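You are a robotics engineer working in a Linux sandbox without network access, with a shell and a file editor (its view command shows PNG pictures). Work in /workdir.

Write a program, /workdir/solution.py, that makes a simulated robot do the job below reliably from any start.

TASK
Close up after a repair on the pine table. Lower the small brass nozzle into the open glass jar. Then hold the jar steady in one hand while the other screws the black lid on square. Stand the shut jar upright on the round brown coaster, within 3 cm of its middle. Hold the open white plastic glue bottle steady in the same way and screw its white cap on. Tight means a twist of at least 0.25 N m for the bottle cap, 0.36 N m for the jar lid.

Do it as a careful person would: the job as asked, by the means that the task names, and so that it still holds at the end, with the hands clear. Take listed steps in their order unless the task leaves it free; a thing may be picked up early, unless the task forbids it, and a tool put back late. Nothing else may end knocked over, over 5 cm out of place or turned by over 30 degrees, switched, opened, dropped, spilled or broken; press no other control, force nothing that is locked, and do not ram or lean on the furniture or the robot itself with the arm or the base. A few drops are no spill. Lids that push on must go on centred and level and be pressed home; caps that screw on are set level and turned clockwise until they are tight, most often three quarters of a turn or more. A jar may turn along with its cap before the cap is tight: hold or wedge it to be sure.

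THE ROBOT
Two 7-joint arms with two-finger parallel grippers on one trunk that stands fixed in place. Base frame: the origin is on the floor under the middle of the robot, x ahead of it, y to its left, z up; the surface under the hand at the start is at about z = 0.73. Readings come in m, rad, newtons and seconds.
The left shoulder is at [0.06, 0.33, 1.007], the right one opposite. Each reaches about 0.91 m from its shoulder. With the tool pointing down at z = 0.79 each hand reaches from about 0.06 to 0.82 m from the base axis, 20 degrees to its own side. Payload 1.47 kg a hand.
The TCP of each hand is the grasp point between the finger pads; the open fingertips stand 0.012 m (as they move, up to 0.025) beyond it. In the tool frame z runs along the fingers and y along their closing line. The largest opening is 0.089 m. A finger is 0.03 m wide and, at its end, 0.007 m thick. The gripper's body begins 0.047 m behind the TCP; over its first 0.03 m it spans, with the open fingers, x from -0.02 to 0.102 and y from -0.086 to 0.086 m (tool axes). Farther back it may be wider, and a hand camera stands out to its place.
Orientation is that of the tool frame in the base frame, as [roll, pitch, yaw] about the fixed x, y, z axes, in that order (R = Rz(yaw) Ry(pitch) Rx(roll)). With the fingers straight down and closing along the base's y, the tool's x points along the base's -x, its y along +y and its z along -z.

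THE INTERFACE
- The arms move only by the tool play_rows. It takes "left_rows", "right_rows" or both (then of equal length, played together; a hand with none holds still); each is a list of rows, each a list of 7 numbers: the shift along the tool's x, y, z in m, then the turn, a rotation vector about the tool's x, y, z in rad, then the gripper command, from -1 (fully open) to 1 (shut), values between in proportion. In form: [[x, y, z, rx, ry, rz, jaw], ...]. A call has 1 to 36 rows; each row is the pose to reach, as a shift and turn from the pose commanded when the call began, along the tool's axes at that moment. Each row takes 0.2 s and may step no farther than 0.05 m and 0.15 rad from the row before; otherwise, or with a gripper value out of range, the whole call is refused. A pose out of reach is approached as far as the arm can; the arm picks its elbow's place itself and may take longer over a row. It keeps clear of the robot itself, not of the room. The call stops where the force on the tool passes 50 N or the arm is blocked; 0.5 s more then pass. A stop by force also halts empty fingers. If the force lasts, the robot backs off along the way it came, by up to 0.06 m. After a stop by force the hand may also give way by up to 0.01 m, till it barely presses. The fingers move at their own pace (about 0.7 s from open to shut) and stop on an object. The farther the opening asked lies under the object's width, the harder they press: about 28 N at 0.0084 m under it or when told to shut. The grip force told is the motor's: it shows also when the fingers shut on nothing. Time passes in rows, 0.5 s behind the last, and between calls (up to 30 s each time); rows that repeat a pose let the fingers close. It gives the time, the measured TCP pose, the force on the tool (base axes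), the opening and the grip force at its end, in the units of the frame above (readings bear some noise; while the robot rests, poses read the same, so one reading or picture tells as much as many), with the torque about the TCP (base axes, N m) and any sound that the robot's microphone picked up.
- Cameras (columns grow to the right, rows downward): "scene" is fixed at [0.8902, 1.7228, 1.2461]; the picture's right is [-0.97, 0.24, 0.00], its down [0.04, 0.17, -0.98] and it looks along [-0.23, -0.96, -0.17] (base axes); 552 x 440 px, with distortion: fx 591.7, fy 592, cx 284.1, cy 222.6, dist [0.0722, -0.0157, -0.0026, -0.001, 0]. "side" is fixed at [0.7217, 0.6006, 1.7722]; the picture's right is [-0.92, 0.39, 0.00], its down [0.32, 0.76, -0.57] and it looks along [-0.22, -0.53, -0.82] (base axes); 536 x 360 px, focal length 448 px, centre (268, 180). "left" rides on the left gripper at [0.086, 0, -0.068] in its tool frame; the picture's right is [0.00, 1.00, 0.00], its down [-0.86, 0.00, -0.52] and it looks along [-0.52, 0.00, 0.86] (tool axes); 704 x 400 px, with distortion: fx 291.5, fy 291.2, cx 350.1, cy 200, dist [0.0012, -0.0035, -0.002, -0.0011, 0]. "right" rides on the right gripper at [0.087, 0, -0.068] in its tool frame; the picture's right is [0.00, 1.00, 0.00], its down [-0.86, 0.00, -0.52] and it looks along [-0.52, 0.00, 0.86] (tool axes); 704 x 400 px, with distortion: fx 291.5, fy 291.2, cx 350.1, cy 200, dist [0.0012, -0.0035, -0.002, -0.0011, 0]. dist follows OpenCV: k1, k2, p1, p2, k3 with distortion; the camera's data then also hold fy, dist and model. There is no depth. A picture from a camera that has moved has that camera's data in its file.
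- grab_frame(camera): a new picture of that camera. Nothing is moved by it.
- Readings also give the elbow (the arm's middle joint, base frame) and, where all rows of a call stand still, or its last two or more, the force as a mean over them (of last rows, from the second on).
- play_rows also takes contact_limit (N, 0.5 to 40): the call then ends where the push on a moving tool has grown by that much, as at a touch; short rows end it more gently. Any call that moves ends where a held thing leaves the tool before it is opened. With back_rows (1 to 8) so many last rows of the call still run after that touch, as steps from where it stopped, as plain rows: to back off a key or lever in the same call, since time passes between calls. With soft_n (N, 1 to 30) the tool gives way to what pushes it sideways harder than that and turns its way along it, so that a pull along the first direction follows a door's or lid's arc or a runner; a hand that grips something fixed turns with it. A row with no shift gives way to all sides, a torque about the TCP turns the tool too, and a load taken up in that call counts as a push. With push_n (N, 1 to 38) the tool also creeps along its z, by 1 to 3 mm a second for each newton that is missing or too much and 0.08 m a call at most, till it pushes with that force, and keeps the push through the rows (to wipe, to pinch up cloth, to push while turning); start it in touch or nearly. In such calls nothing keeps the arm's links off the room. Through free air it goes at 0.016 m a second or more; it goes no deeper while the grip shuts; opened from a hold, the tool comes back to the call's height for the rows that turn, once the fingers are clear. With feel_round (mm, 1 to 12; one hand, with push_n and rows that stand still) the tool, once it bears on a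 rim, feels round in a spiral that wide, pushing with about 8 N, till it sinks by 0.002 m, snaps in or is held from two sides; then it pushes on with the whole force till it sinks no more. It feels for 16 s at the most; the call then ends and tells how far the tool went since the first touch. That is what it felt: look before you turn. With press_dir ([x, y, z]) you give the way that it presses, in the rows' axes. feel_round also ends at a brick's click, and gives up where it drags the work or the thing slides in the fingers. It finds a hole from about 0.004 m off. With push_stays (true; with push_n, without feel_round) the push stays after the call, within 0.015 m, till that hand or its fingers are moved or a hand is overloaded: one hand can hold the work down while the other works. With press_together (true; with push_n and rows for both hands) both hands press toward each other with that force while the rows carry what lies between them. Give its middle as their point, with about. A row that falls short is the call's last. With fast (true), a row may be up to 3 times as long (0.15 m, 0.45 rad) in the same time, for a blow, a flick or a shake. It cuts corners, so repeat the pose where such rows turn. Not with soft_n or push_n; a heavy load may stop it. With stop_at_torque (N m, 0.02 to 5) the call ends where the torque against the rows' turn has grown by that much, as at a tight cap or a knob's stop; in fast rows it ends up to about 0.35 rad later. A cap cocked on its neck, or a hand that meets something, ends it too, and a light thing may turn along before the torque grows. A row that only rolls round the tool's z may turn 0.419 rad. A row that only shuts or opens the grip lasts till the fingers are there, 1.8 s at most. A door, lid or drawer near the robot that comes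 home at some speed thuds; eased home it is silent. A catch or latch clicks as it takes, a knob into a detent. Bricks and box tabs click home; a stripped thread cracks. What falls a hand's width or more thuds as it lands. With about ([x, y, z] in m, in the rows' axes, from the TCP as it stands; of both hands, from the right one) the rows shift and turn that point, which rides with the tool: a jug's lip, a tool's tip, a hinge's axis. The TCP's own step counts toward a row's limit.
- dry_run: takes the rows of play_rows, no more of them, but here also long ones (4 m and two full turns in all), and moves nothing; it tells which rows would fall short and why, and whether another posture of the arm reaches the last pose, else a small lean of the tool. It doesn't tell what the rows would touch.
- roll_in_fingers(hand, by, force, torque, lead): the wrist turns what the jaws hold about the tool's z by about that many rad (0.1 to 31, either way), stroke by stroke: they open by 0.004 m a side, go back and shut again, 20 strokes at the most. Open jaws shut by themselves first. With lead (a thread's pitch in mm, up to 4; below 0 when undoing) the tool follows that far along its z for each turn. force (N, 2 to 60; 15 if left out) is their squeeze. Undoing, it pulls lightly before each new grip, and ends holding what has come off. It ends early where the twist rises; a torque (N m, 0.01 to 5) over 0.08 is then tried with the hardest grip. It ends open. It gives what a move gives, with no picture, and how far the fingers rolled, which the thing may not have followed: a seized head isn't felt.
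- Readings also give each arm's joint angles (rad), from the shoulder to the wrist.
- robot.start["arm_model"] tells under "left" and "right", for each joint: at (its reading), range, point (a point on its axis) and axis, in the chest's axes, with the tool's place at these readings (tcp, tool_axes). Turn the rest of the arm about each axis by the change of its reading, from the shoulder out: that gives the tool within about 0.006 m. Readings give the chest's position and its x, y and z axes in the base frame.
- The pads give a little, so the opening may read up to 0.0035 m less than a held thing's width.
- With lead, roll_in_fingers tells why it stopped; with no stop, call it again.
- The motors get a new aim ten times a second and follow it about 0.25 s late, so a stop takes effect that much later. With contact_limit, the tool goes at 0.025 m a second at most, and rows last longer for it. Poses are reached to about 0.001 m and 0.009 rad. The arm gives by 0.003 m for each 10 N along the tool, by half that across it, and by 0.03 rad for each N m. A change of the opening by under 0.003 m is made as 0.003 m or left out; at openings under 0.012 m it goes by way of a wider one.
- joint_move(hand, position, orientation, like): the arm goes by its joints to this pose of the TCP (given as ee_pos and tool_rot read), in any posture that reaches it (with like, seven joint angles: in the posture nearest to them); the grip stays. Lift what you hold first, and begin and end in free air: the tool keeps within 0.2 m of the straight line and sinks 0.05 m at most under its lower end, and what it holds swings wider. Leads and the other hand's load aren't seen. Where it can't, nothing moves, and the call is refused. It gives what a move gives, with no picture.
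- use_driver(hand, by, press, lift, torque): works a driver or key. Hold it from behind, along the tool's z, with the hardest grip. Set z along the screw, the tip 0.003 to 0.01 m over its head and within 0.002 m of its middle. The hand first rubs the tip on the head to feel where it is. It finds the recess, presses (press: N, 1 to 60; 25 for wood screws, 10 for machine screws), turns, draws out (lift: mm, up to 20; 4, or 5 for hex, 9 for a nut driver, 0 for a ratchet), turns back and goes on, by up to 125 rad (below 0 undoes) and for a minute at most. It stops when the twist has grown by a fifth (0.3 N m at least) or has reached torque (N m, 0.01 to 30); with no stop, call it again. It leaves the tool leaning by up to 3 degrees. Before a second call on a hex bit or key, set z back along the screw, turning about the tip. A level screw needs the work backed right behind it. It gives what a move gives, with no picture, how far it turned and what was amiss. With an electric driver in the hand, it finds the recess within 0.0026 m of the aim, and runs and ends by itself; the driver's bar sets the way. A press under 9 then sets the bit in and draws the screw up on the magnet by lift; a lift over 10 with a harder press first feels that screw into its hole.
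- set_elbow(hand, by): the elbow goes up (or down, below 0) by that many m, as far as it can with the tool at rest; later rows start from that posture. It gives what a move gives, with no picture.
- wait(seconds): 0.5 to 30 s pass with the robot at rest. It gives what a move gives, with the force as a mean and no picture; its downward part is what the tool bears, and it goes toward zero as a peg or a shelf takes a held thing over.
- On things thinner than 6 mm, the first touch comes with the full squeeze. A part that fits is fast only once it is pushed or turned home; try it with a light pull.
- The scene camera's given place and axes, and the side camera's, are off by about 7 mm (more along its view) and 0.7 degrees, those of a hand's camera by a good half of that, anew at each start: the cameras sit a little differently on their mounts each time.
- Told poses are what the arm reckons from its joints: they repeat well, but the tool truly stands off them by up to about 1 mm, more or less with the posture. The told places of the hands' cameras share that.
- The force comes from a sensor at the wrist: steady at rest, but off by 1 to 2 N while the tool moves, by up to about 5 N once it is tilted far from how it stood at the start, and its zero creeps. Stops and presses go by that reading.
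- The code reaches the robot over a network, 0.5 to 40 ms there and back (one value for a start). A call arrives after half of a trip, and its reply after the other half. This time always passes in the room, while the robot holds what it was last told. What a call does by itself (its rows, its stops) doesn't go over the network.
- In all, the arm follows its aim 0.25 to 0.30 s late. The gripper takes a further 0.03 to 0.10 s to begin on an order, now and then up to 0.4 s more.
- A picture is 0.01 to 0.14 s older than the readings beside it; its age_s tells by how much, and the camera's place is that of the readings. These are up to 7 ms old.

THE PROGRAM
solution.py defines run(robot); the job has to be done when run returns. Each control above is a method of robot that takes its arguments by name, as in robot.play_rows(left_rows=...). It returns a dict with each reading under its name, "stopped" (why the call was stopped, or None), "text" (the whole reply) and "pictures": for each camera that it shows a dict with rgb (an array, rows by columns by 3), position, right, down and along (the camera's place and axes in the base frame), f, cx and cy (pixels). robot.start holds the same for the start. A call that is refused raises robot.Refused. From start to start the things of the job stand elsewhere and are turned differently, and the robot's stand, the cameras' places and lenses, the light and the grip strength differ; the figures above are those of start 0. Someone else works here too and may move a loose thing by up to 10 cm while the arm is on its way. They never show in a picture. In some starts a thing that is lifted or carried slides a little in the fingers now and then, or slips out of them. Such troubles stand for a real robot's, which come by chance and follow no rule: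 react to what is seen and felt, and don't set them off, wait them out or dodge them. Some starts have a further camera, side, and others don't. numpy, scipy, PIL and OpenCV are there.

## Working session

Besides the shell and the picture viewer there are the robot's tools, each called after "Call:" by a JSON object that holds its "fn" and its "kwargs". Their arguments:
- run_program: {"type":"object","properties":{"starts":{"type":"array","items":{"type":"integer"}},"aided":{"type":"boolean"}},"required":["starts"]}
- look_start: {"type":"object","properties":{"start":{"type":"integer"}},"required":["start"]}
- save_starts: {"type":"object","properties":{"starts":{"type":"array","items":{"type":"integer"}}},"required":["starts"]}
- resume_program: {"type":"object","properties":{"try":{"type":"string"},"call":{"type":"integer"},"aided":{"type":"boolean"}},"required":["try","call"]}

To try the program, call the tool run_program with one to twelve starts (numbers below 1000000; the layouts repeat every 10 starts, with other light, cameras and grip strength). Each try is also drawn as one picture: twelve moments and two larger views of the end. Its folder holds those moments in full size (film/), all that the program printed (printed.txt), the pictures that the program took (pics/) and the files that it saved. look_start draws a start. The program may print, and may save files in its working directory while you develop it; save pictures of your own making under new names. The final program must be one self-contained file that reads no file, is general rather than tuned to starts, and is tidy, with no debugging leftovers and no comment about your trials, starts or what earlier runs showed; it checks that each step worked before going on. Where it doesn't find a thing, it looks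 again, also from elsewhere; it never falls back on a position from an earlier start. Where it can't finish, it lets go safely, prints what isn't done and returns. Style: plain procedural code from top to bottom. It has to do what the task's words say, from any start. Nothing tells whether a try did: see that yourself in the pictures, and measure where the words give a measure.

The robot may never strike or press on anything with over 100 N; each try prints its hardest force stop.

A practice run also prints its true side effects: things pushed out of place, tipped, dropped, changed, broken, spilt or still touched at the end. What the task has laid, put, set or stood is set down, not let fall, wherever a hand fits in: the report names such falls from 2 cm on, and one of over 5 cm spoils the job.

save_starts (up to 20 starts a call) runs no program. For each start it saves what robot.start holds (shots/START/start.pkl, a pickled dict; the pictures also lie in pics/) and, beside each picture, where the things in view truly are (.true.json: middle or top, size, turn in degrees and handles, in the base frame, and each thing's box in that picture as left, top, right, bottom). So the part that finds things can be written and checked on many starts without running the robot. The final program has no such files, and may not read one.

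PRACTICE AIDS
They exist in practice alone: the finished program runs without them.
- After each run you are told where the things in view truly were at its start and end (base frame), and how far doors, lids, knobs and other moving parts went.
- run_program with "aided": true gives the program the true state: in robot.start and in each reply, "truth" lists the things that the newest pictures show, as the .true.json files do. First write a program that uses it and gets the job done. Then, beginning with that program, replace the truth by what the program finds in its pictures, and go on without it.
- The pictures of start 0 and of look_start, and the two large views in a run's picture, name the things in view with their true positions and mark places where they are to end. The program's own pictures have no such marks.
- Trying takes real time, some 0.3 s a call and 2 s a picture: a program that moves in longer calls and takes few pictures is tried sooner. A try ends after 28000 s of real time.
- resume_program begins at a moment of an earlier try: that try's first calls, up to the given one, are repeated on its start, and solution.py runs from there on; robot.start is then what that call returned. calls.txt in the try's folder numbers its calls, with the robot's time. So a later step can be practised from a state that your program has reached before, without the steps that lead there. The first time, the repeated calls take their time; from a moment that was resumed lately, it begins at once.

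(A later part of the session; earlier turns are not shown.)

```bash
cd /workdir; cat src/5_see.py
```

```text
# ---------------------------------------------------------------- finding things in pictures

RED, PALE, WHITE, WOOD, PINE, NAVY, BRASS = range(7)
ALL_ROUND, FAR_SIDE, NEAR_SIDE, BELOW = (-2, 2), (0.2, 2), (-2, -0.2), (-2, 0.3)
DOUBT = 0.3  # a score counts this share of unseen edges against a find


def rings(*profile):
    """Points on upright circles, each given as (radius, height)."""
    return np.array([turn_z(heading) @ (radius, 0, height) for radius, height in profile for heading in HEADINGS])


def corners(half):
    return np.array([(x, y, z) for x in (-1, 1) for y in (-1, 1) for z in (-1, 1)]) * half


def laid_down(points):
    """Points of the standing nozzle as they are when it lies with its tip along x."""
    return Rotation.from_rotvec([0, 1.76, 0]).apply(points - 0.021 * UP) + 0.009 * UP


def edge(points, colour, contrast, count=32, side=ALL_ROUND, line=False):
    """The outline of a convex part, with this much more of a colour inside than outside.

    The side picks a stretch of it by how far it faces away from the camera; a line differs from both its sides.
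    """
    return SimpleNamespace(points=points, colour=colour, contrast=contrast, count=count, side=side, line=line)


STEM, HEXAGON = rings((0.0078, 0.015), (0.0078, 0.032), (0.003, 0.042)), rings((0.0105, 0), (0.0105, 0.012))
BOTTLE_BODY = rings((0.026, 0.003), (0.026, 0.108), (0.018, 0.120))
COASTER_SLAB = corners((0.048, 0.048, 0.004)) + 0.004 * UP
TABLE_HALF, LAPTOP_HALF = np.array([0.365, 0.45, 0]), np.array([0.128, 0.183, 0.008])
EDGES = {
    "jar": [edge(rings((0.0262, 0.082)), RED, -0.3, 36, line=True)],
    "shut jar": [edge(rings((0.028, 0.087), (0.028, 0.102)), RED, -0.6)],
    "lid": [edge(rings((0.0274, 0), (0.0274, 0.014)), RED, -0.8), edge(rings((0.027, 0.015)), WOOD, -0.25, 20)],
    "bottle": [edge(rings((0.015, 0.138)), PALE, -0.8, 32, NEAR_SIDE), edge(rings((0.015, 0.121)), RED, -0.4, 24, FAR_SIDE),
               edge(rings((0.016, 0.138)), WHITE, 0.5, 24, FAR_SIDE), edge(BOTTLE_BODY, WHITE, 0.5, 28, BELOW)],
    "shut bottle": [edge(rings((0.0185, 0.142)), WHITE, 0.5, 24, FAR_SIDE), edge(BOTTLE_BODY, WHITE, 0.5, 32, BELOW)],
    "cap": [edge(rings((0.0185, 0), (0.0185, 0.017)), PALE, 0.8)],
    "nozzle": [edge(STEM, NAVY, 0.2, 20), edge(HEXAGON, BRASS, 0.05, 8)],
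    "lying nozzle": [edge(laid_down(STEM), NAVY, 0.2, 20), edge(laid_down(corners((0, 0.006, 0.006)) + (-0.0104, 0, 0.006)), BRASS, 0.05, 12)],
    "coaster": [edge(COASTER_SLAB, PINE, -0.15), edge(COASTER_SLAB, RED, -0.2, 12)],
    "table": [edge(corners(TABLE_HALF), PINE, 0.25, 160)],
    "laptop": [edge(corners(LAPTOP_HALF) + 0.008 * UP, WOOD, -0.4, 80)],
}
# The turns that are tried first for things that are not round.
TURNS = {"lying nozzle": HEADINGS[::2], "coaster": HEADINGS[:6], "table": np.arange(-5, 6) * 0.04, "laptop": np.arange(-5, 6) * 0.08}


def pixels(view, points):
    """Columns, rows and depths of points in a view."""
    x, y, depth = np.moveaxis((points - view.place) @ view.axes.T, -1, 0)
    scale = 1 / np.maximum(depth, 0.005)
    return view.focal[0] * x * scale + view.middle[0], view.focal[1] * y * scale + view.middle[1], depth


def robot_parts(cell, camera):
    """The parts of the robot that a camera may see, each as balls (centres, radii)."""
    found = []
    for hand in HANDS:
        (centres,), radii, parts = robot_balls(cell, hand, joints_of(cell, hand))
        here, tool = pose_of(cell, hand)
        groups = parts + 10 * ((parts == FINGER) & ((centres - here) @ tool[:, 1] > 0))
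        found += [(centres[groups == group], radii[groups == group])
                  for group in set(groups) - ({5, 6, GRIPPER} if hand == camera else set())]
    return found


def make_view(cell, camera, picture):
    """A picture free of distortion, as colour planes, with its camera's pose and with where the robot was."""
    focal, middle = (picture["f"], picture.get("fy", picture["f"])), (picture["cx"], picture["cy"])
    lens = np.array([[focal[0], 0, middle[0]], [0, focal[1], middle[1]], [0, 0, 1]])
    rgb = cv2.undistort(picture["rgb"].astype(np.float32) + 6, lens, np.array(picture.get("dist", np.zeros(5)), float))
    red, green, blue = np.moveaxis(np.log(np.where(rgb < 5.5, np.nan, rgb)), -1, 0)
    warmth = red - blue
    planes = [red, blue - np.maximum(warmth, 0), blue - 3 * np.maximum(warmth, 0), warmth, np.maximum(warmth, 0.35),
              np.maximum(-warmth - 0.25, 0), np.maximum(np.minimum(green - red + 0.22, green - blue - 0.15), 0)]
    told = np.array(picture["position"]), np.array([picture[axis] for axis in ("right", "down", "along")])
    view = SimpleNamespace(camera=camera, planes=planes, focal=focal, middle=middle, told=told, robot=robot_parts(cell, camera))
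    aim(view, cell.eyes[camera].error if camera in HANDS else np.zeros(6))
    return view


def aim(view, error):
    """Sets a view's place and axes from the told ones and from how the camera sits on its mount."""
    place, axes = view.told
    view.place, view.axes = place + error[:3] @ axes, Rotation.from_rotvec(error[3:]).as_matrix() @ axes


def take_view(cell, camera):
    return make_view(cell, camera, cell.robot.grab_frame(camera=camera)["pictures"][camera])


def level_of(kind):
    """The height of the edge by which a thing is best known."""
    return EDGES[kind][0].points[:, 2].mean()


def uncluttered(view, kind, clutter=()):
    """The view with blanks for the clutter's convex parts, and for the robot where it may hide this kind of thing."""
    level, hidden = TABLE + level_of(kind), np.zeros_like(view.planes[0])
    balls = [(centres[:, None] + (radii[:, None, None] + 0.003) * rings((1, 0)) @ view.axes)[centres[:, 2] + radii > level]
             for centres, radii in view.robot]
    for points in balls + list(clutter):
        columns, rows, depths = pixels(view, points.reshape(-1, 3))
        if (depths > 0.01).sum() > 2:
            flat = np.stack([columns, rows], 1)[depths > 0.01]
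            cv2.fillConvexPoly(hidden, cv2.convexHull(flat.round().astype(np.int32)), np.nan)
    return SimpleNamespace(**{**vars(view), "planes": [plane + hidden for plane in view.planes]})


def outline(part, turn, sight):
    """Evenly spaced points on a part's outline as seen along a line of sight, and their outward directions."""
    points, across = part.points @ turn_z(turn).T, np.cross(sight + (1e-6, 0, 0), UP)
    flat = np.array([across, np.cross(across, sight)])
    flat /= np.linalg.norm(flat, axis=1, keepdims=True)
    hull = cv2.convexHull((1000 * points @ flat.T).astype(np.float32), returnPoints=False)[:, 0]
    loop = points[np.append(hull, hull[0])]
    runs = np.diff(loop, axis=0) @ flat.T
    lengths = np.linalg.norm(runs, axis=1)
    marks = np.interp((np.arange(part.count) + 0.5) / part.count, np.append(0, np.cumsum(lengths)) / lengths.sum(),
                      np.arange(len(loop)))
    k = marks.astype(int)
    normals = runs[k, ::-1] * (1, -1) / lengths[k, None]
    keep = (part.side[0] <= normals[:, 1]) & (normals[:, 1] <= part.side[1])
    return (loop[k] + (marks - k)[:, None] * (loop[k + 1] - loop[k]))[keep], normals[keep] @ flat


def agreement(view, kind, turn, feet, gap):
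    """For places close together: how well the view shows a thing's edges there, and what share of them is in sight."""
    middle, total, seen, count = feet.mean(0), np.zeros(len(feet)), np.zeros(len(feet)), 0
    for part in EDGES[kind]:
        sight = middle + part.points.mean(0) - view.place
        points, normals = outline(part, turn, sight)
        reach = max(gap, 1.3 * np.linalg.norm(sight) / view.focal[0])
        ways = (-reach - 0.002, reach + 0.002, -0.4 * gap, 0.4 * gap) if part.line else (-reach, reach)
        probes = np.concatenate([points + way * normals for way in ways])
        x, y, depth = (np.add.outer(a, b, dtype=np.float32) for a, b in zip(view.axes @ (feet - view.place).T, view.axes @ probes.T))
        depth = np.maximum(depth, 0.005)
        values = cv2.remap(view.planes[part.colour], x / depth * view.focal[0] + view.middle[0],
                           y / depth * view.focal[1] + view.middle[1], cv2.INTER_LINEAR, borderValue=np.nan)
        inner, outer, *line = np.split(values / part.contrast, len(ways), axis=1)
        fits = np.tanh(np.maximum(*line) - np.maximum(inner, outer) if line else inner - outer)
        total, seen, count = total + np.nansum(fits, 1), seen + np.isfinite(fits).sum(1), count + len(points)
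    return total / count, seen / count


def best_places(views, kind, centre, reach, step, turns, gap, allowed=None):
    """Yields the places on a grid, with their turns, that suit the views best; the views may disagree a little."""
    ticks = np.arange(-round(reach / step), round(reach / step) + 1) * step
    feet = centre + np.stack(np.meshgrid(ticks, ticks, [0]), -1)[:, :, 0]
    usable = np.ones(feet.shape[:2], bool) if allowed is None else allowed(feet)
    bands = [slice(band[0], band[-1] + 1) for band in np.array_split(np.arange(len(ticks)), math.ceil(reach / 0.05))]
    tiles = [(a, b) for a in bands for b in bands if usable[a, b].any()]
    sums = np.zeros((len(turns), 2, *usable.shape))
    for view in views:
        columns, rows, depths = pixels(view, feet)
        near = (depths > 0) & (np.abs(columns / view.middle[0] - 1) < 1.3) & (np.abs(rows / view.middle[1] - 1) < 1.8)
        for k, turn in enumerate(turns):
            maps = np.zeros_like(sums[k])
            for a, b in (tile for tile in tiles if near[tile].any() or kind == "table"):
                maps[:, a, b] = np.reshape(agreement(view, kind, turn, feet[a, b].reshape(-1, 3), gap), maps[:, a, b].shape)
            sums[k] += [cv2.dilate(plane, None, iterations=2) for plane in maps] if len(views) > 1 else maps
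    scores = np.where(usable, sums[:, 0] / (sums[:, 1] + DOUBT), -1)
    while True:
        k, a, b = np.unravel_index(np.argmax(scores), scores.shape)
        away = np.linalg.norm(feet - feet[a, b], axis=2)
        crest = np.maximum(0, scores[k] - scores[k, a, b] + 0.08) * (away < 7.5 * step)
        yield SimpleNamespace(kind=kind, foot=np.tensordot(crest, feet) / crest.sum(), turn=turns[k],
                              score=scores[k, a, b], share=sums[k, 1, a, b])
        scores[:, away < 0.03] = -1


def sharpen(views, found, step):
    """Narrows down a place that was found on a grid with this step; the score is that of the first narrowing."""
    spread = np.diff(TURNS[found.kind][:2])[0] * np.linspace(-2, 2, 5) if found.kind in TURNS else np.zeros(1)
    fits = [found]
    for shrink in (3, 10):
        fits.append(next(best_places(views, found.kind, fits[-1].foot, 7 * step / shrink, step / shrink,
                                     fits[-1].turn + spread / shrink, 2 * step / shrink + 0.0007)))
    return SimpleNamespace(**{**vars(fits[1]), "foot": fits[2].foot, "turn": fits[2].turn})


def confirm(views, found, step):
    """A place measured in each view by itself, with the views' findings pooled."""
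    fits = [next(best_places([view], found.kind, found.foot, 0.014, step, [found.turn], step)) for view in views]
    fits = [sharpen([view], fit, step) for view, fit in zip(views, fits)]
    weights = np.array([max(fit.score, 0) ** 3 * fit.share for fit in fits]) + 1e-9
    share = sum(fit.share for fit in fits)
    return SimpleNamespace(kind=found.kind, foot=np.average([fit.foot for fit in fits], 0, weights), share=share,
                           turn=fits[np.argmax(weights)].turn,
                           score=sum(fit.score * (fit.share + DOUBT) for fit in fits) / (share + DOUBT))


def clutter_for(cell, kind):
    """Convex parts of the scene whose edges would mislead the search for a kind of thing."""
    middle, axes, half = cell.room.screen
    parts = [middle + corners(half) @ axes.T]
    for name, thing in cell.things.items():
        if name == "coaster" and kind == "cap":
            parts.append(thing.foot + 1.15 * COASTER_SLAB @ turn_z(thing.turn).T)
        elif name not in (kind.split()[-1], "coaster"):
            parts.append(thing.foot + rings(*[(radius + 0.002, height) for radius, top in SHAPES[thing.kind] for height in (0, top)]))
    if level_of(kind) < 0.02:
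        middle, axes, half = cell.room.table
        ring = np.array([(1, 1, 0), (1, -1, 0), (-1, -1, 0), (-1, 1, 0), (1, 1, 0)])
        parts += [middle + np.concatenate([np.linspace(a, b, 30) * (half + out) for out in (-0.003, 0.05)]) @ axes.T
                  for a, b in zip(ring, ring[1:])]
    return parts


def find(cell, views, kinds, centre, reach):
    """The likeliest place of a thing on the table within reach of a centre, as one of these kinds, with its score."""
    views = [uncluttered(view, kinds[0], clutter_for(cell, kinds[0])) for view in views]
    step, inset = {"jar": (0.003, 0), "coaster": (0.007, 0.025)}.get(kinds[0], (0.004, 0))
    hints = best_places(views, kinds[0], centre, reach, step, TURNS.get(kinds[0], [0]), step,
                        lambda feet: footing(cell, feet) > inset)
    hints = [next(hints) for _ in range(3 if reach > 0.03 else 1)]
    hints = [hint for hint in hints if hint.score >= hints[0].score - 0.2]
    hints += [next(best_places(views, kind, hint.foot, 0.028, step, TURNS.get(kind, [0]), step)) for hint in hints for kind in kinds[1:]]
    return max((confirm(views, hint, step) for hint in hints), key=lambda found: found.score)
```

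```bash
cd /workdir; cat src/6_handle.py
```

```text
# ---------------------------------------------------------------- taking and placing

FROM_ABOVE = [(0, 0.05), (0.11, 0.09)]
FROM_BESIDE = [(0, 0.04), (0.04, 0.05)]
SIDE_LEAN = math.radians(-85)


def wide(name):
    """The opening with which the fingers go round a thing."""
    return float(np.clip(WIDTHS[name] + 0.022, 0.044, FULL_OPENING))


def pinch(name, foot, frame, height=None):
    """Where the TCP goes to take a small thing; a leaning finger takes it with its lower corner."""
    slope = frame[2, 0]
    tip = foot + ((height or PINCH_HEIGHTS[name]) + 0.004 * abs(slope)) * UP + 0.012 * np.clip(4 * slope, -1, 1) * frame[:, 0]
    return tip - fingertip(WIDTHS[name]) * frame[:, 2]


def clasp(foot, height, frame):
    """Where the TCP goes to take a vessel from the side."""
    return foot + height * UP - 0.008 * frame[:, 2]


def load_of(thing, place, frame):
    """A thing as balls in the frame of the tool that takes it from this pose."""
    balls, bottom = [], 0.0
    for radius, top in SHAPES[thing.kind]:
        size = min(radius, (top - bottom) / 2, 0.012)
        for height in np.linspace(bottom + size, top - size, math.ceil((top - bottom) / 0.022)):
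            for heading in HEADINGS[::3]:
                centre = thing.foot + turn_z(heading) @ (radius - size, 0, height)
                balls.append([*(centre - place) @ frame, size, LOAD])
        bottom = top
    return np.array(balls)


def hands_for(place):
    return HANDS if place[1] > 0.08 else HANDS[::-1]


def free_spots(cell, near):
    """A few places on the bare table with room for a hand, as (foot, cost)."""
    x, y = np.meshgrid(np.arange(0.28, 0.62, 0.02), np.arange(-0.44, 0.45, 0.02))
    spots = np.stack([x.ravel(), y.ravel(), np.full(x.size, TABLE)], 1)
    room = footing(cell, spots) + 0.06
    for hand in HANDS:
        if not cell.held[hand]:
            (centres,), radii, _ = robot_balls(cell, hand, joints_of(cell, hand))
            room = np.minimum(room, ball_gaps(spots + 0.1 * UP, 0, centres, radii))
    for box in cell.room.boxes:
        room = np.minimum(room, box_gaps(spots + 0.1 * UP, *box))
    for thing in cell.things.values():
        room = np.minimum(room, np.linalg.norm(spots - thing.foot, axis=1) - SHAPES[thing.kind][0][0])
    costs = 5 * np.linalg.norm((spots - near)[:, :2], axis=1) + 60 * np.maximum(0, 0.13 - room)
    chosen = []
    for k in np.argsort(costs):
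        if len(chosen) < 4 and all(math.dist(spots[k], foot) > 0.05 for foot, _ in chosen):
            chosen.append((spots[k], costs[k]))
    return chosen


def come_down(cell, name, option, doubted):
    """Goes in along the approach and looks at each stop; False where things are not where the plan had them."""
    planned = {key: thing.foot for key, thing in cell.things.items()}
    stops = option.stops
    hidden = cell.held[option.hand] in ("lid", "cap") or (cell.held[option.hand] and option.frame[2, 2] > -0.9)
    for k in (2,) if hidden else (2, 1):
        if k == 1 and touch_down(cell, option.hand, option.stops[k], option.frame) > 0.004:
            raise Setback(f"the {option.hand} hand met something on its way down to the {name}")
        lost = not look_at(cell, option.hand, name) and doubted
        if lost or any(math.dist(cell.things[key].foot, foot) > 0.007 for key, foot in planned.items()):
            slide(cell, option.hand, option.stops[-1], option.frame)
            if lost:
                look_around(cell, option.hand, name)
            return False
        option.stops = stops + cell.things[name].foot - planned[name]
    return True


def reach(cell, name, planner, *arguments):
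    """Brings a hand to the last stop before a thing, planning anew while that is found elsewhere.

    A thing that doesn't show from the approach is trusted to be in its place once it has been seen there from
    elsewhere, or while the other hand holds it. Returns the option taken, or None where the planner has none.
    """
    for count in range(5):
        options = planner(cell, name, *arguments)
        if not options:
            return None
        option = travel(cell, options)
        if not cell.held[option.hand]:
            set_grip(cell, option.hand, wide(name))
        if come_down(cell, name, option, count < 2 and (name not in VESSELS or cell.grips[OTHER[option.hand]] > 0)):
            slide_to(cell, option.hand, option.stops[1], option.frame, contact_limit=8)
            settle(cell, option.hand, option.stops[1], option.frame)
            return option
    raise Setback(f"the {name} was found somewhere else at every look")


def grasp(cell, name, option):
    if touch_down(cell, option.hand, option.stops[0], option.frame) > 0.003:
        raise Setback(f"the {option.hand} hand met something on its way round the {name}")
    settle(cell, option.hand, option.stops[0], option.frame)
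    squeeze(cell, option.hand, name)


def squeeze(cell, hand, name):
    width = set_grip(cell, hand, 0.0)
    if not -0.0045 < width - WIDTHS[name] < (0.012 if name == "nozzle" else 0.004):
        raise Setback(f"the {hand} hand shut to {width:.3f} m, which is not the {name}'s width")


def take(cell, name, option):
    grasp(cell, name, option)
    pick_up(cell, name, cell.things.pop(name), option)


def pick_up(cell, name, thing, option):
    cell.held[option.hand], cell.levels[option.hand] = name, option.frame
    cell.loads[option.hand] = load_of(thing, option.stops[0], option.frame)
    slide_to(cell, option.hand, option.stops[1], option.frame)


def let_go(cell, hand, opening):
    cell.held[hand], cell.loads[hand] = None, NO_LOAD
    return set_grip(cell, hand, opening)


def back_out(cell, option):
    for stop in option.stops[1:]:
        slide_to(cell, option.hand, stop, option.frame)


def best_pair(cell, name, picks, puts, stop):
    """As a list, the best pick with a way to one of the puts, from and to this stop of their approaches."""
    pairs = [(pick.cost + put.cost + 2 * swing(pick.joints[stop], put.joints[stop]), pick, put) for pick in picks for put in puts]
    tried = []
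    for cost, pick, put in sorted(pairs, key=lambda pair: pair[0])[:200]:
        ends = np.array([pick.joints[stop], put.joints[stop]])
        if len(tried) < 10 and all(swing(ends, other).max() > 0.4 for other in tried):
            tried.append(ends)
            load = load_of(cell.things[name], pick.stops[0], pick.frame)
            pick.route = carry_route(without(cell, name), pick.hand, *ends, load, WIDTHS[name], 10)
            if pick.route:
                pick.put, pick.cost = put, cost
                return [pick]
    return []


def grip_sets(name, thing):
    """Sets of grips (place, frame, cost) that differ only by a turn about the upright, the squarest first."""
    for lean in np.radians((-85, -65, -45) if name in VESSELS else (0, -20, 20, -35, 35, -50)):
        frames = [tool_frame(heading + thing.turn, lean) for heading in HEADINGS]
        if name in VESSELS:
            yield [(clasp(thing.foot, VESSELS[name].holds[0], frame), frame, 0) for frame in frames]
        elif thing.kind == "lying nozzle":
            base = thing.foot - turn_z(thing.turn) @ (0.014, 0, 0)
            yield from ([(pinch(name, base, frame, 0.002), frame, 0)] for frame in frames[::12])
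        else:
            yield [(pinch(name, thing.foot, frame), frame, 0) for frame in frames]


def shifting_options(cell, name, goals, onto=None):
    """A way to take a thing and to set it down at one of the goals (foot, cost)."""
    thing, approach = cell.things[name], FROM_BESIDE if name in VESSELS else FROM_ABOVE
    for hand in hands_for(goals[0][0] if onto else thing.foot):
        park(cell, OTHER[hand])
        for grips in grip_sets(name, thing):
            picks = postures(cell, hand, grips, approach, tries=50 * len(grips) + 100, opening=wide(name), target=name)
            place, frame, _ = grips[0]
            poses = [(foot + turn_z(heading) @ (place - thing.foot), turn_z(heading) @ frame, cost)
                     for foot, cost in goals for heading in HEADINGS]
            puts = picks and postures(without(cell, name), hand, poses, [approach[0], (0, 0.07)], picks[0].joints[0], 2000,
                                      opening=WIDTHS[name] + 0.012, load=load_of(thing, place, frame), target=onto or name)
            options = best_pair(cell, name, picks, puts, 1)
            if options:
                return options
    return []


def set_down(cell, name, put):
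    settle(cell, put.hand, put.stops[1], put.frame)
    if not -0.011 < touch_down(cell, put.hand, put.stops[0], put.frame, 0.013) < 0.02:
        raise Setback(f"the {name} did not touch down where it should")
    let_go(cell, put.hand, cell.now[put.hand + "_opening"] + 0.012)


def shift(cell, name, goals, onto=None):
    """Takes a thing and sets it down at one of the goals."""
    thing = cell.things[name]
    pick = reach(cell, name, shifting_options, goals, onto)
    if pick is None:
        raise Setback(f"no way was found to carry the {name}")
    take(cell, name, pick)
    if not pass_through(cell, pick.hand, pick.route):
        raise Setback(f"the {pick.hand} arm could not follow its way with the {name}")
    set_down(cell, name, pick.put)
    cell.things[name], thing.foot = thing, goals[pick.put.index // len(HEADINGS)][0]
    back_out(cell, pick.put)


def put_aside(cell, hand):
    """Sets what the hand holds down on the nearest free spot, the same way up as it was taken."""
    if clearance(cell, hand, joints_of(cell, hand))[0] < 0:
        lift_clear(cell, hand)
    name, load, tool = cell.held[hand], cell.loads[hand], cell.levels[hand]
    balls = load[:, :3] @ tool.T
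    sole = np.append(balls[:, :2].mean(0), (balls[:, 2] - load[:, 3]).min())
    poses = [(foot - turn_z(heading) @ sole, turn_z(heading) @ tool, cost)
             for foot, cost in free_spots(cell, pose_of(cell, hand)[0]) for heading in HEADINGS]
    put = travel(cell, postures(cell, hand, poses, [(0, 0.05)], target=name))
    set_down(cell, name, put)
    back_out(cell, put)


def make_room(cell, name):
    """Frees a thing that no hand can take: moves a vessel that stands close by, or else the thing itself."""
    foot = cell.things[name].foot
    close = [key for key in VESSELS if key in cell.things and 0 < math.dist(cell.things[key].foot, foot) < 0.11]
    for key in [name] + close:
        goals = free_spots(without(cell, key), on_table((0.42, 0.0)))
        if key in close or shifting_options(cell, key, goals):
            return shift(cell, key, goals)
    raise Setback(f"no way was found to take the {name}")
```

```bash
cd /workdir; cat src/7_task.py
```

```text
# ---------------------------------------------------------------- the nozzle

NOZZLE_DEPTH = 0.006  # with the nozzle between them, only the fingers' thin ends fit into the jar's mouth
# Grips on a lying nozzle's base: the hand's heading and lean, how far behind the nozzle's middle it grips,
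# and how far it then tips the nozzle (degrees).
BASE_GRIPS = [(180, -45, 0.017, 45), (180, -60, 0.014, 60), (0, 0, 0.025, 70), (0, 35, 0.020, 35)]


def nozzle_grips(nozzle):
    """Sets of grips (place, frame, cost), each with the hand's pose at the jar's mouth as (offset from its middle, frame).

    A standing nozzle is taken by its stem. A lying one is taken by its base, and goes in tip first.
    """
    if nozzle.kind == "nozzle":
        yield ([(pinch("nozzle", nozzle.foot, tool_frame(heading)), tool_frame(heading), 0) for heading in HEADINGS],
               ((fingertip(WIDTHS["nozzle"]) - NOZZLE_DEPTH) * UP, tool_frame(0)))
        return
    for heading, lean, behind, tip in BASE_GRIPS:
        frame, tipping = tool_frame(*np.radians([heading, lean])), Rotation.from_euler("y", tip, degrees=True).as_matrix()
        place = pinch("nozzle", np.array([-behind, 0, 0]), frame, 0.002)
        offset = tipping @ (place - (-0.003, 0, 0.009))
        offset[2] = 0.015 * abs((tipping @ frame)[2, 0]) - fingertip(WIDTHS["nozzle"]) * (tipping @ frame)[2, 2]
        turn = turn_z(nozzle.turn)
        yield [(nozzle.foot + turn @ place, turn @ frame, 0)], (offset, tipping @ frame)


def mouth_options(cell, name, hand, hang, like=None):
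    """Ways to hang the nozzle into the jar's mouth."""
    mouth = cell.things[name].foot + VESSELS[name].rim * UP
    poses = [(mouth + turn_z(heading) @ hang[0], turn_z(heading) @ hang[1], 0) for heading in HEADINGS]
    return postures(cell, hand, poses, [(0, 0.048), (0.11, 0.035)], like, opening=0.03, target=name)


def nozzle_options(cell, name):
    """A way to take the nozzle with a hand that then reaches the jar's mouth."""
    for hand in hands_for((cell.things[name].foot + cell.things["jar"].foot) / 2):
        park(cell, OTHER[hand])
        for grips, hang in nozzle_grips(cell.things[name]):
            picks = postures(cell, hand, grips, FROM_ABOVE, at_ease(cell, hand), opening=wide(name), target=name)
            mouths = picks and mouth_options(without(cell, name), "jar", hand, hang, picks[0].joints[-1])
            for pick in best_pair(cell, name, picks, mouths, -1):
                pick.hang = hang
                return [pick]
    return []


def lower_nozzle(cell):
    pick = reach(cell, "nozzle", nozzle_options)
    if pick is None:
        make_room(cell, "nozzle")
        return
    take(cell, "nozzle", pick)
    back_out(cell, pick)
    mouth = reach(cell, "jar", mouth_options, pick.hand, pick.hang, pick.put.joints[-1])
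    if mouth is None:
        raise Setback("the jar's mouth cannot be reached")
    if touch_down(cell, pick.hand, mouth.stops[0], mouth.frame) > NOZZLE_DEPTH + 0.002:
        raise Setback("the nozzle did not go into the jar's mouth")
    for extra in (0.005, 0.009):
        let_go(cell, pick.hand, cell.now[pick.hand + "_opening"] + extra)
        if set_grip(cell, pick.hand, 0.0) < 0.003:
            break
    else:
        raise Setback("the nozzle did not leave the fingers")
    cell.done.add("nozzle")
    back_out(cell, mouth)


# ---------------------------------------------------------------- screwing

LONGEST_STROKE = 2.1
LEAST_TURN = 2.4  # a closure that binds before it has turned this far sits cocked
TWIST_RESERVE = 1.35


def turn_options(cell, name, hand, like=None):
    """Ways to screw a closure onto a vessel from above, each with the longest clockwise stroke that is clear."""
    arm, vessel = cell.arms[hand], VESSELS[name]
    seat = cell.things[name].foot + vessel.seat * UP
    poses = [(pinch(vessel.closure, seat, tool_frame(heading)), tool_frame(heading), 0) for heading in HEADINGS]
    scene = {"opening": WIDTHS[vessel.closure] + 0.01, "target": name}
    options = postures(cell, hand, poses, [(0, 0.015), (0, 0.06)], like, **scene)[:40]
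    if not options:
        return []
    joints, places, frames = (np.array(column) for column in zip(*((o.joints[0], o.stops[0], o.frame) for o in options)))
    track, good = follow(arm, joints, places, turn_z(-LONGEST_STROKE) @ frames)
    flat = track.reshape(-1, 7)
    clear = (clearance(cell, hand, flat, **scene) > WORK_GAP + 0.002) & (strain(arm, flat) < 1.6)
    strokes = LONGEST_STROKE * np.cumprod(good & clear.reshape(good.shape), axis=1).mean(1)
    for option, stroke in zip(options, strokes):
        option.stroke, option.cost = stroke, option.cost + 5 / max(stroke, 0.1)
    return sorted((option for option in options if option.stroke > 0.5), key=lambda option: option.cost)


def fetch_options(cell, closure, name, hand, plan=None):
    """A way to take a closure from straight above and carry it level to its vessel, if possible as planned before."""
    foot = cell.things[closure].foot
    turns = turn_options(without(cell, closure), name, hand, plan and plan.put.joints[0])
    poses = [(pinch(closure, foot, tool_frame(heading)), tool_frame(heading), 0) for heading in HEADINGS]
    picks = turns and postures(cell, hand, poses, FROM_ABOVE, (plan or turns[0]).joints[0], opening=wide(closure), target=closure)
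    options = best_pair(cell, closure, picks, turns, -1)
    if not options and plan and math.dist(plan.stops[0, :2], foot[:2]) < 0.01:
        plan.stops[:, :2] += foot[:2] - plan.stops[0, :2]
        return [plan] if clearance(cell, hand, plan.joints, opening=wide(closure), target=closure).min() > 0 else []
    return options


def hold_options(cell, name):
    """Ways to hold a vessel from the side that leave the other hand room to fetch the closure and to screw it on."""
    vessel, foot = VESSELS[name], cell.things[name].foot
    park_both(cell)
    frames = [tool_frame(heading, SIDE_LEAN) for heading in HEADINGS]
    poses = [(clasp(foot, height, frame), frame, 0) for height in vessel.holds for frame in frames]
    holds = [hold for hand in HANDS for hold in postures(cell, hand, poses, FROM_BESIDE, tries=1500,
                                                         opening=wide(name), target=name)]
    options = []
    for hold in sorted(holds, key=lambda hold: hold.cost)[:30]:
        holding, other = as_if(cell, hold.hand, hold.joints[0], WIDTHS[name]), OTHER[hold.hand]
        if vessel.closure in cell.things:
            plans = fetch_options(holding, vessel.closure, name, other)
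        else:
            plans = turn_options(holding, name, other)
        if plans:
            hold.plan, hold.cost = plans[0], hold.cost + plans[0].cost
            options.append(hold)
        if len(options) == 4:
            break
    best = min(options, key=lambda hold: hold.cost, default=None)
    return sorted((hold for hold in options if hold.hand == best.hand), key=lambda hold: hold.cost)


def rearrange(cell, name):
    """Puts a vessel's closure where it is in neither hand's way, or else stands the vessel somewhere more open."""
    closure = VESSELS[name].closure
    rest = without(cell, closure)
    holds = hold_options(rest, name) if closure in cell.things else []
    if holds:
        side = (0, 0.1 if holds[0].hand == "right" else -0.1, 0)
        goals = free_spots(as_if(rest, holds[0].hand, holds[0].joints[0], wide(name)), cell.things[name].foot + side)
        if shifting_options(cell, closure, goals):
            shift(cell, closure, goals)
        else:
            make_room(cell, closure)
    else:
        shift(cell, name, free_spots(without(cell, name), on_table((0.42, 0.0))))


def set_on(cell, name, turn):
    """Lowers the closure until it bears and presses lightly; where it isn't at its seat then, feels for the neck."""
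    hand, seat = turn.hand, turn.stops[0]
    touch_down(cell, hand, seat, turn.frame, 0.009)
    play(cell, hand, np.zeros((8, 6)), push_n=8)
    if not -0.002 < pose_of(cell, hand)[0][2] - seat[2] < 0.003:
        play(cell, hand, np.zeros((8, 6)), push_n=6, feel_round=6)
    here = pose_of(cell, hand)[0]
    if here[2] > seat[2] + 0.006:
        raise Setback(f"the {VESSELS[name].closure} stayed {here[2] - seat[2]:.3f} m above its seat")
    turn.stops[:, :2] = here[:2]
    cell.things[name].kind, cell.shut[name] = "shut " + name, 0.0


def height_over_seat(cell, closure, turn):
    """Lets go of the closure and touches its top with shut fingers, since it may have slid while it was held."""
    hand, width = turn.hand, WIDTHS[closure]
    top = turn.stops[0] + (SHAPES[closure][0][1] - PINCH_HEIGHTS[closure] + fingertip(0) - fingertip(width)) * UP
    let_go(cell, hand, width + 0.01)
    slide(cell, hand, top + 0.016 * UP, turn.frame)
    set_grip(cell, hand, 0.0)
    height = touch_down(cell, hand, top, turn.frame, 0.004)
    slide(cell, hand, top + (height + 0.005) * UP, turn.frame)
    set_grip(cell, hand, width + 0.01)
    if touch_down(cell, hand, turn.stops[0], turn.frame) > 0.004:
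        raise Setback(f"the {hand} hand met something on its way round the {closure}")
    return height


def roll_rows(angle):
    return [(0, 0, 0, 0, 0, part * angle) for part in np.linspace(0, 1, math.ceil(abs(angle) / 0.12) + 1)[1:]]


def regrip(cell, closure, turn, angle=0.0):
    """Opens, goes to this angle of the stroke and grips again; returns the twist read with open fingers."""
    frame = turn.frame @ turn_z(angle)
    let_go(cell, turn.hand, WIDTHS[closure] + 0.01)
    slide(cell, turn.hand, pose_of(cell, turn.hand)[0], frame)
    settle(cell, turn.hand, turn.stops[0], frame)
    zero = cell.now[turn.hand + "_ft_torque"][2]
    squeeze(cell, turn.hand, closure)
    return zero


def screw(cell, name, turn):
    """Turns the closure clockwise stroke by stroke, and in small steps once it resists, until it is tight."""
    hand, vessel = turn.hand, VESSELS[name]
    done, careful = turn.stroke, 0
    while cell.shut[name] < 20:
        if done > turn.stroke - 0.08:
            zero, done = regrip(cell, vessel.closure, turn), 0.0
        angle = 0.05 if careful else turn.stroke - done
        rows = roll_rows(angle)
        reply = play(cell, hand, rows + rows[-1:]) if careful else play(cell, hand, rows, push_n=4, stop_at_torque=0.14)
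        turned = Rotation.from_matrix(turn.frame.T @ pose_of(cell, hand)[1]).as_rotvec()[2] - done
        cell.shut[name], twist = cell.shut[name] + turned, reply[hand + "_ft_torque"][2] - zero
        done = done + turned if reply["stopped"] or turned > angle - 0.1 else turn.stroke
        careful = 4 if reply["stopped"] or twist > 0.12 else max(0, careful - 1)
        if twist > TWIST_RESERVE * vessel.twist:
            return
    raise Setback(f"the {vessel.closure} did not get tight")


def take_off(cell, name, turn):
    """Undoes a closure by more than it was turned, and lifts it off its vessel."""
    vessel, thing = VESSELS[name], cell.things[name]
    for _ in range(math.ceil(1.5 * cell.shut[name] / turn.stroke)):
        regrip(cell, vessel.closure, turn, turn.stroke)
        play(cell, turn.hand, roll_rows(-turn.stroke))
    regrip(cell, vessel.closure, turn)
    pick_up(cell, vessel.closure, SimpleNamespace(kind=vessel.closure, foot=thing.foot + vessel.seat * UP), turn)
    thing.kind = name
    del cell.shut[name]
    back_out(cell, turn)


def close_up(cell, name):
    closure = VESSELS[name].closure
    hold = reach(cell, name, hold_options)
    if hold is None:
        rearrange(cell, name)
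        return
    grasp(cell, name, hold)
    hand, plan = OTHER[hold.hand], hold.plan
    if name not in cell.shut:
        pick = reach(cell, closure, fetch_options, name, hand, plan)
        if pick is None:
            raise Setback(f"the {closure} cannot be fetched")
        take(cell, closure, pick)
        back_out(cell, pick)
        plan = pick.put
    turn = reach(cell, name, turn_options, hand, plan.joints[0])
    if turn is None:
        raise Setback(f"the {name}'s neck cannot be reached")
    if name not in cell.shut:
        set_on(cell, name, turn)
    if height_over_seat(cell, closure, turn) < 0.003:
        screw(cell, name, turn)
    if cell.shut[name] < LEAST_TURN:
        take_off(cell, name, turn)
        raise Setback(f"the {closure} went on cocked")
    cell.done.add(closure)
    let_go(cell, hand, WIDTHS[closure] + 0.01)
    back_out(cell, turn)
    park(cell, hand)
    let_go(cell, hold.hand, wide(name))
    back_out(cell, hold)


# ---------------------------------------------------------------- the coaster

def stand_on_coaster(cell):
    middle = cell.things["coaster"].foot + COASTER_TOP * UP
    goals = [(middle, 0)] + [(middle + turn_z(heading) @ (0.012, 0, 0), 1.5) for heading in HEADINGS[::4]]
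    shift(cell, "jar", goals, "coaster")
```

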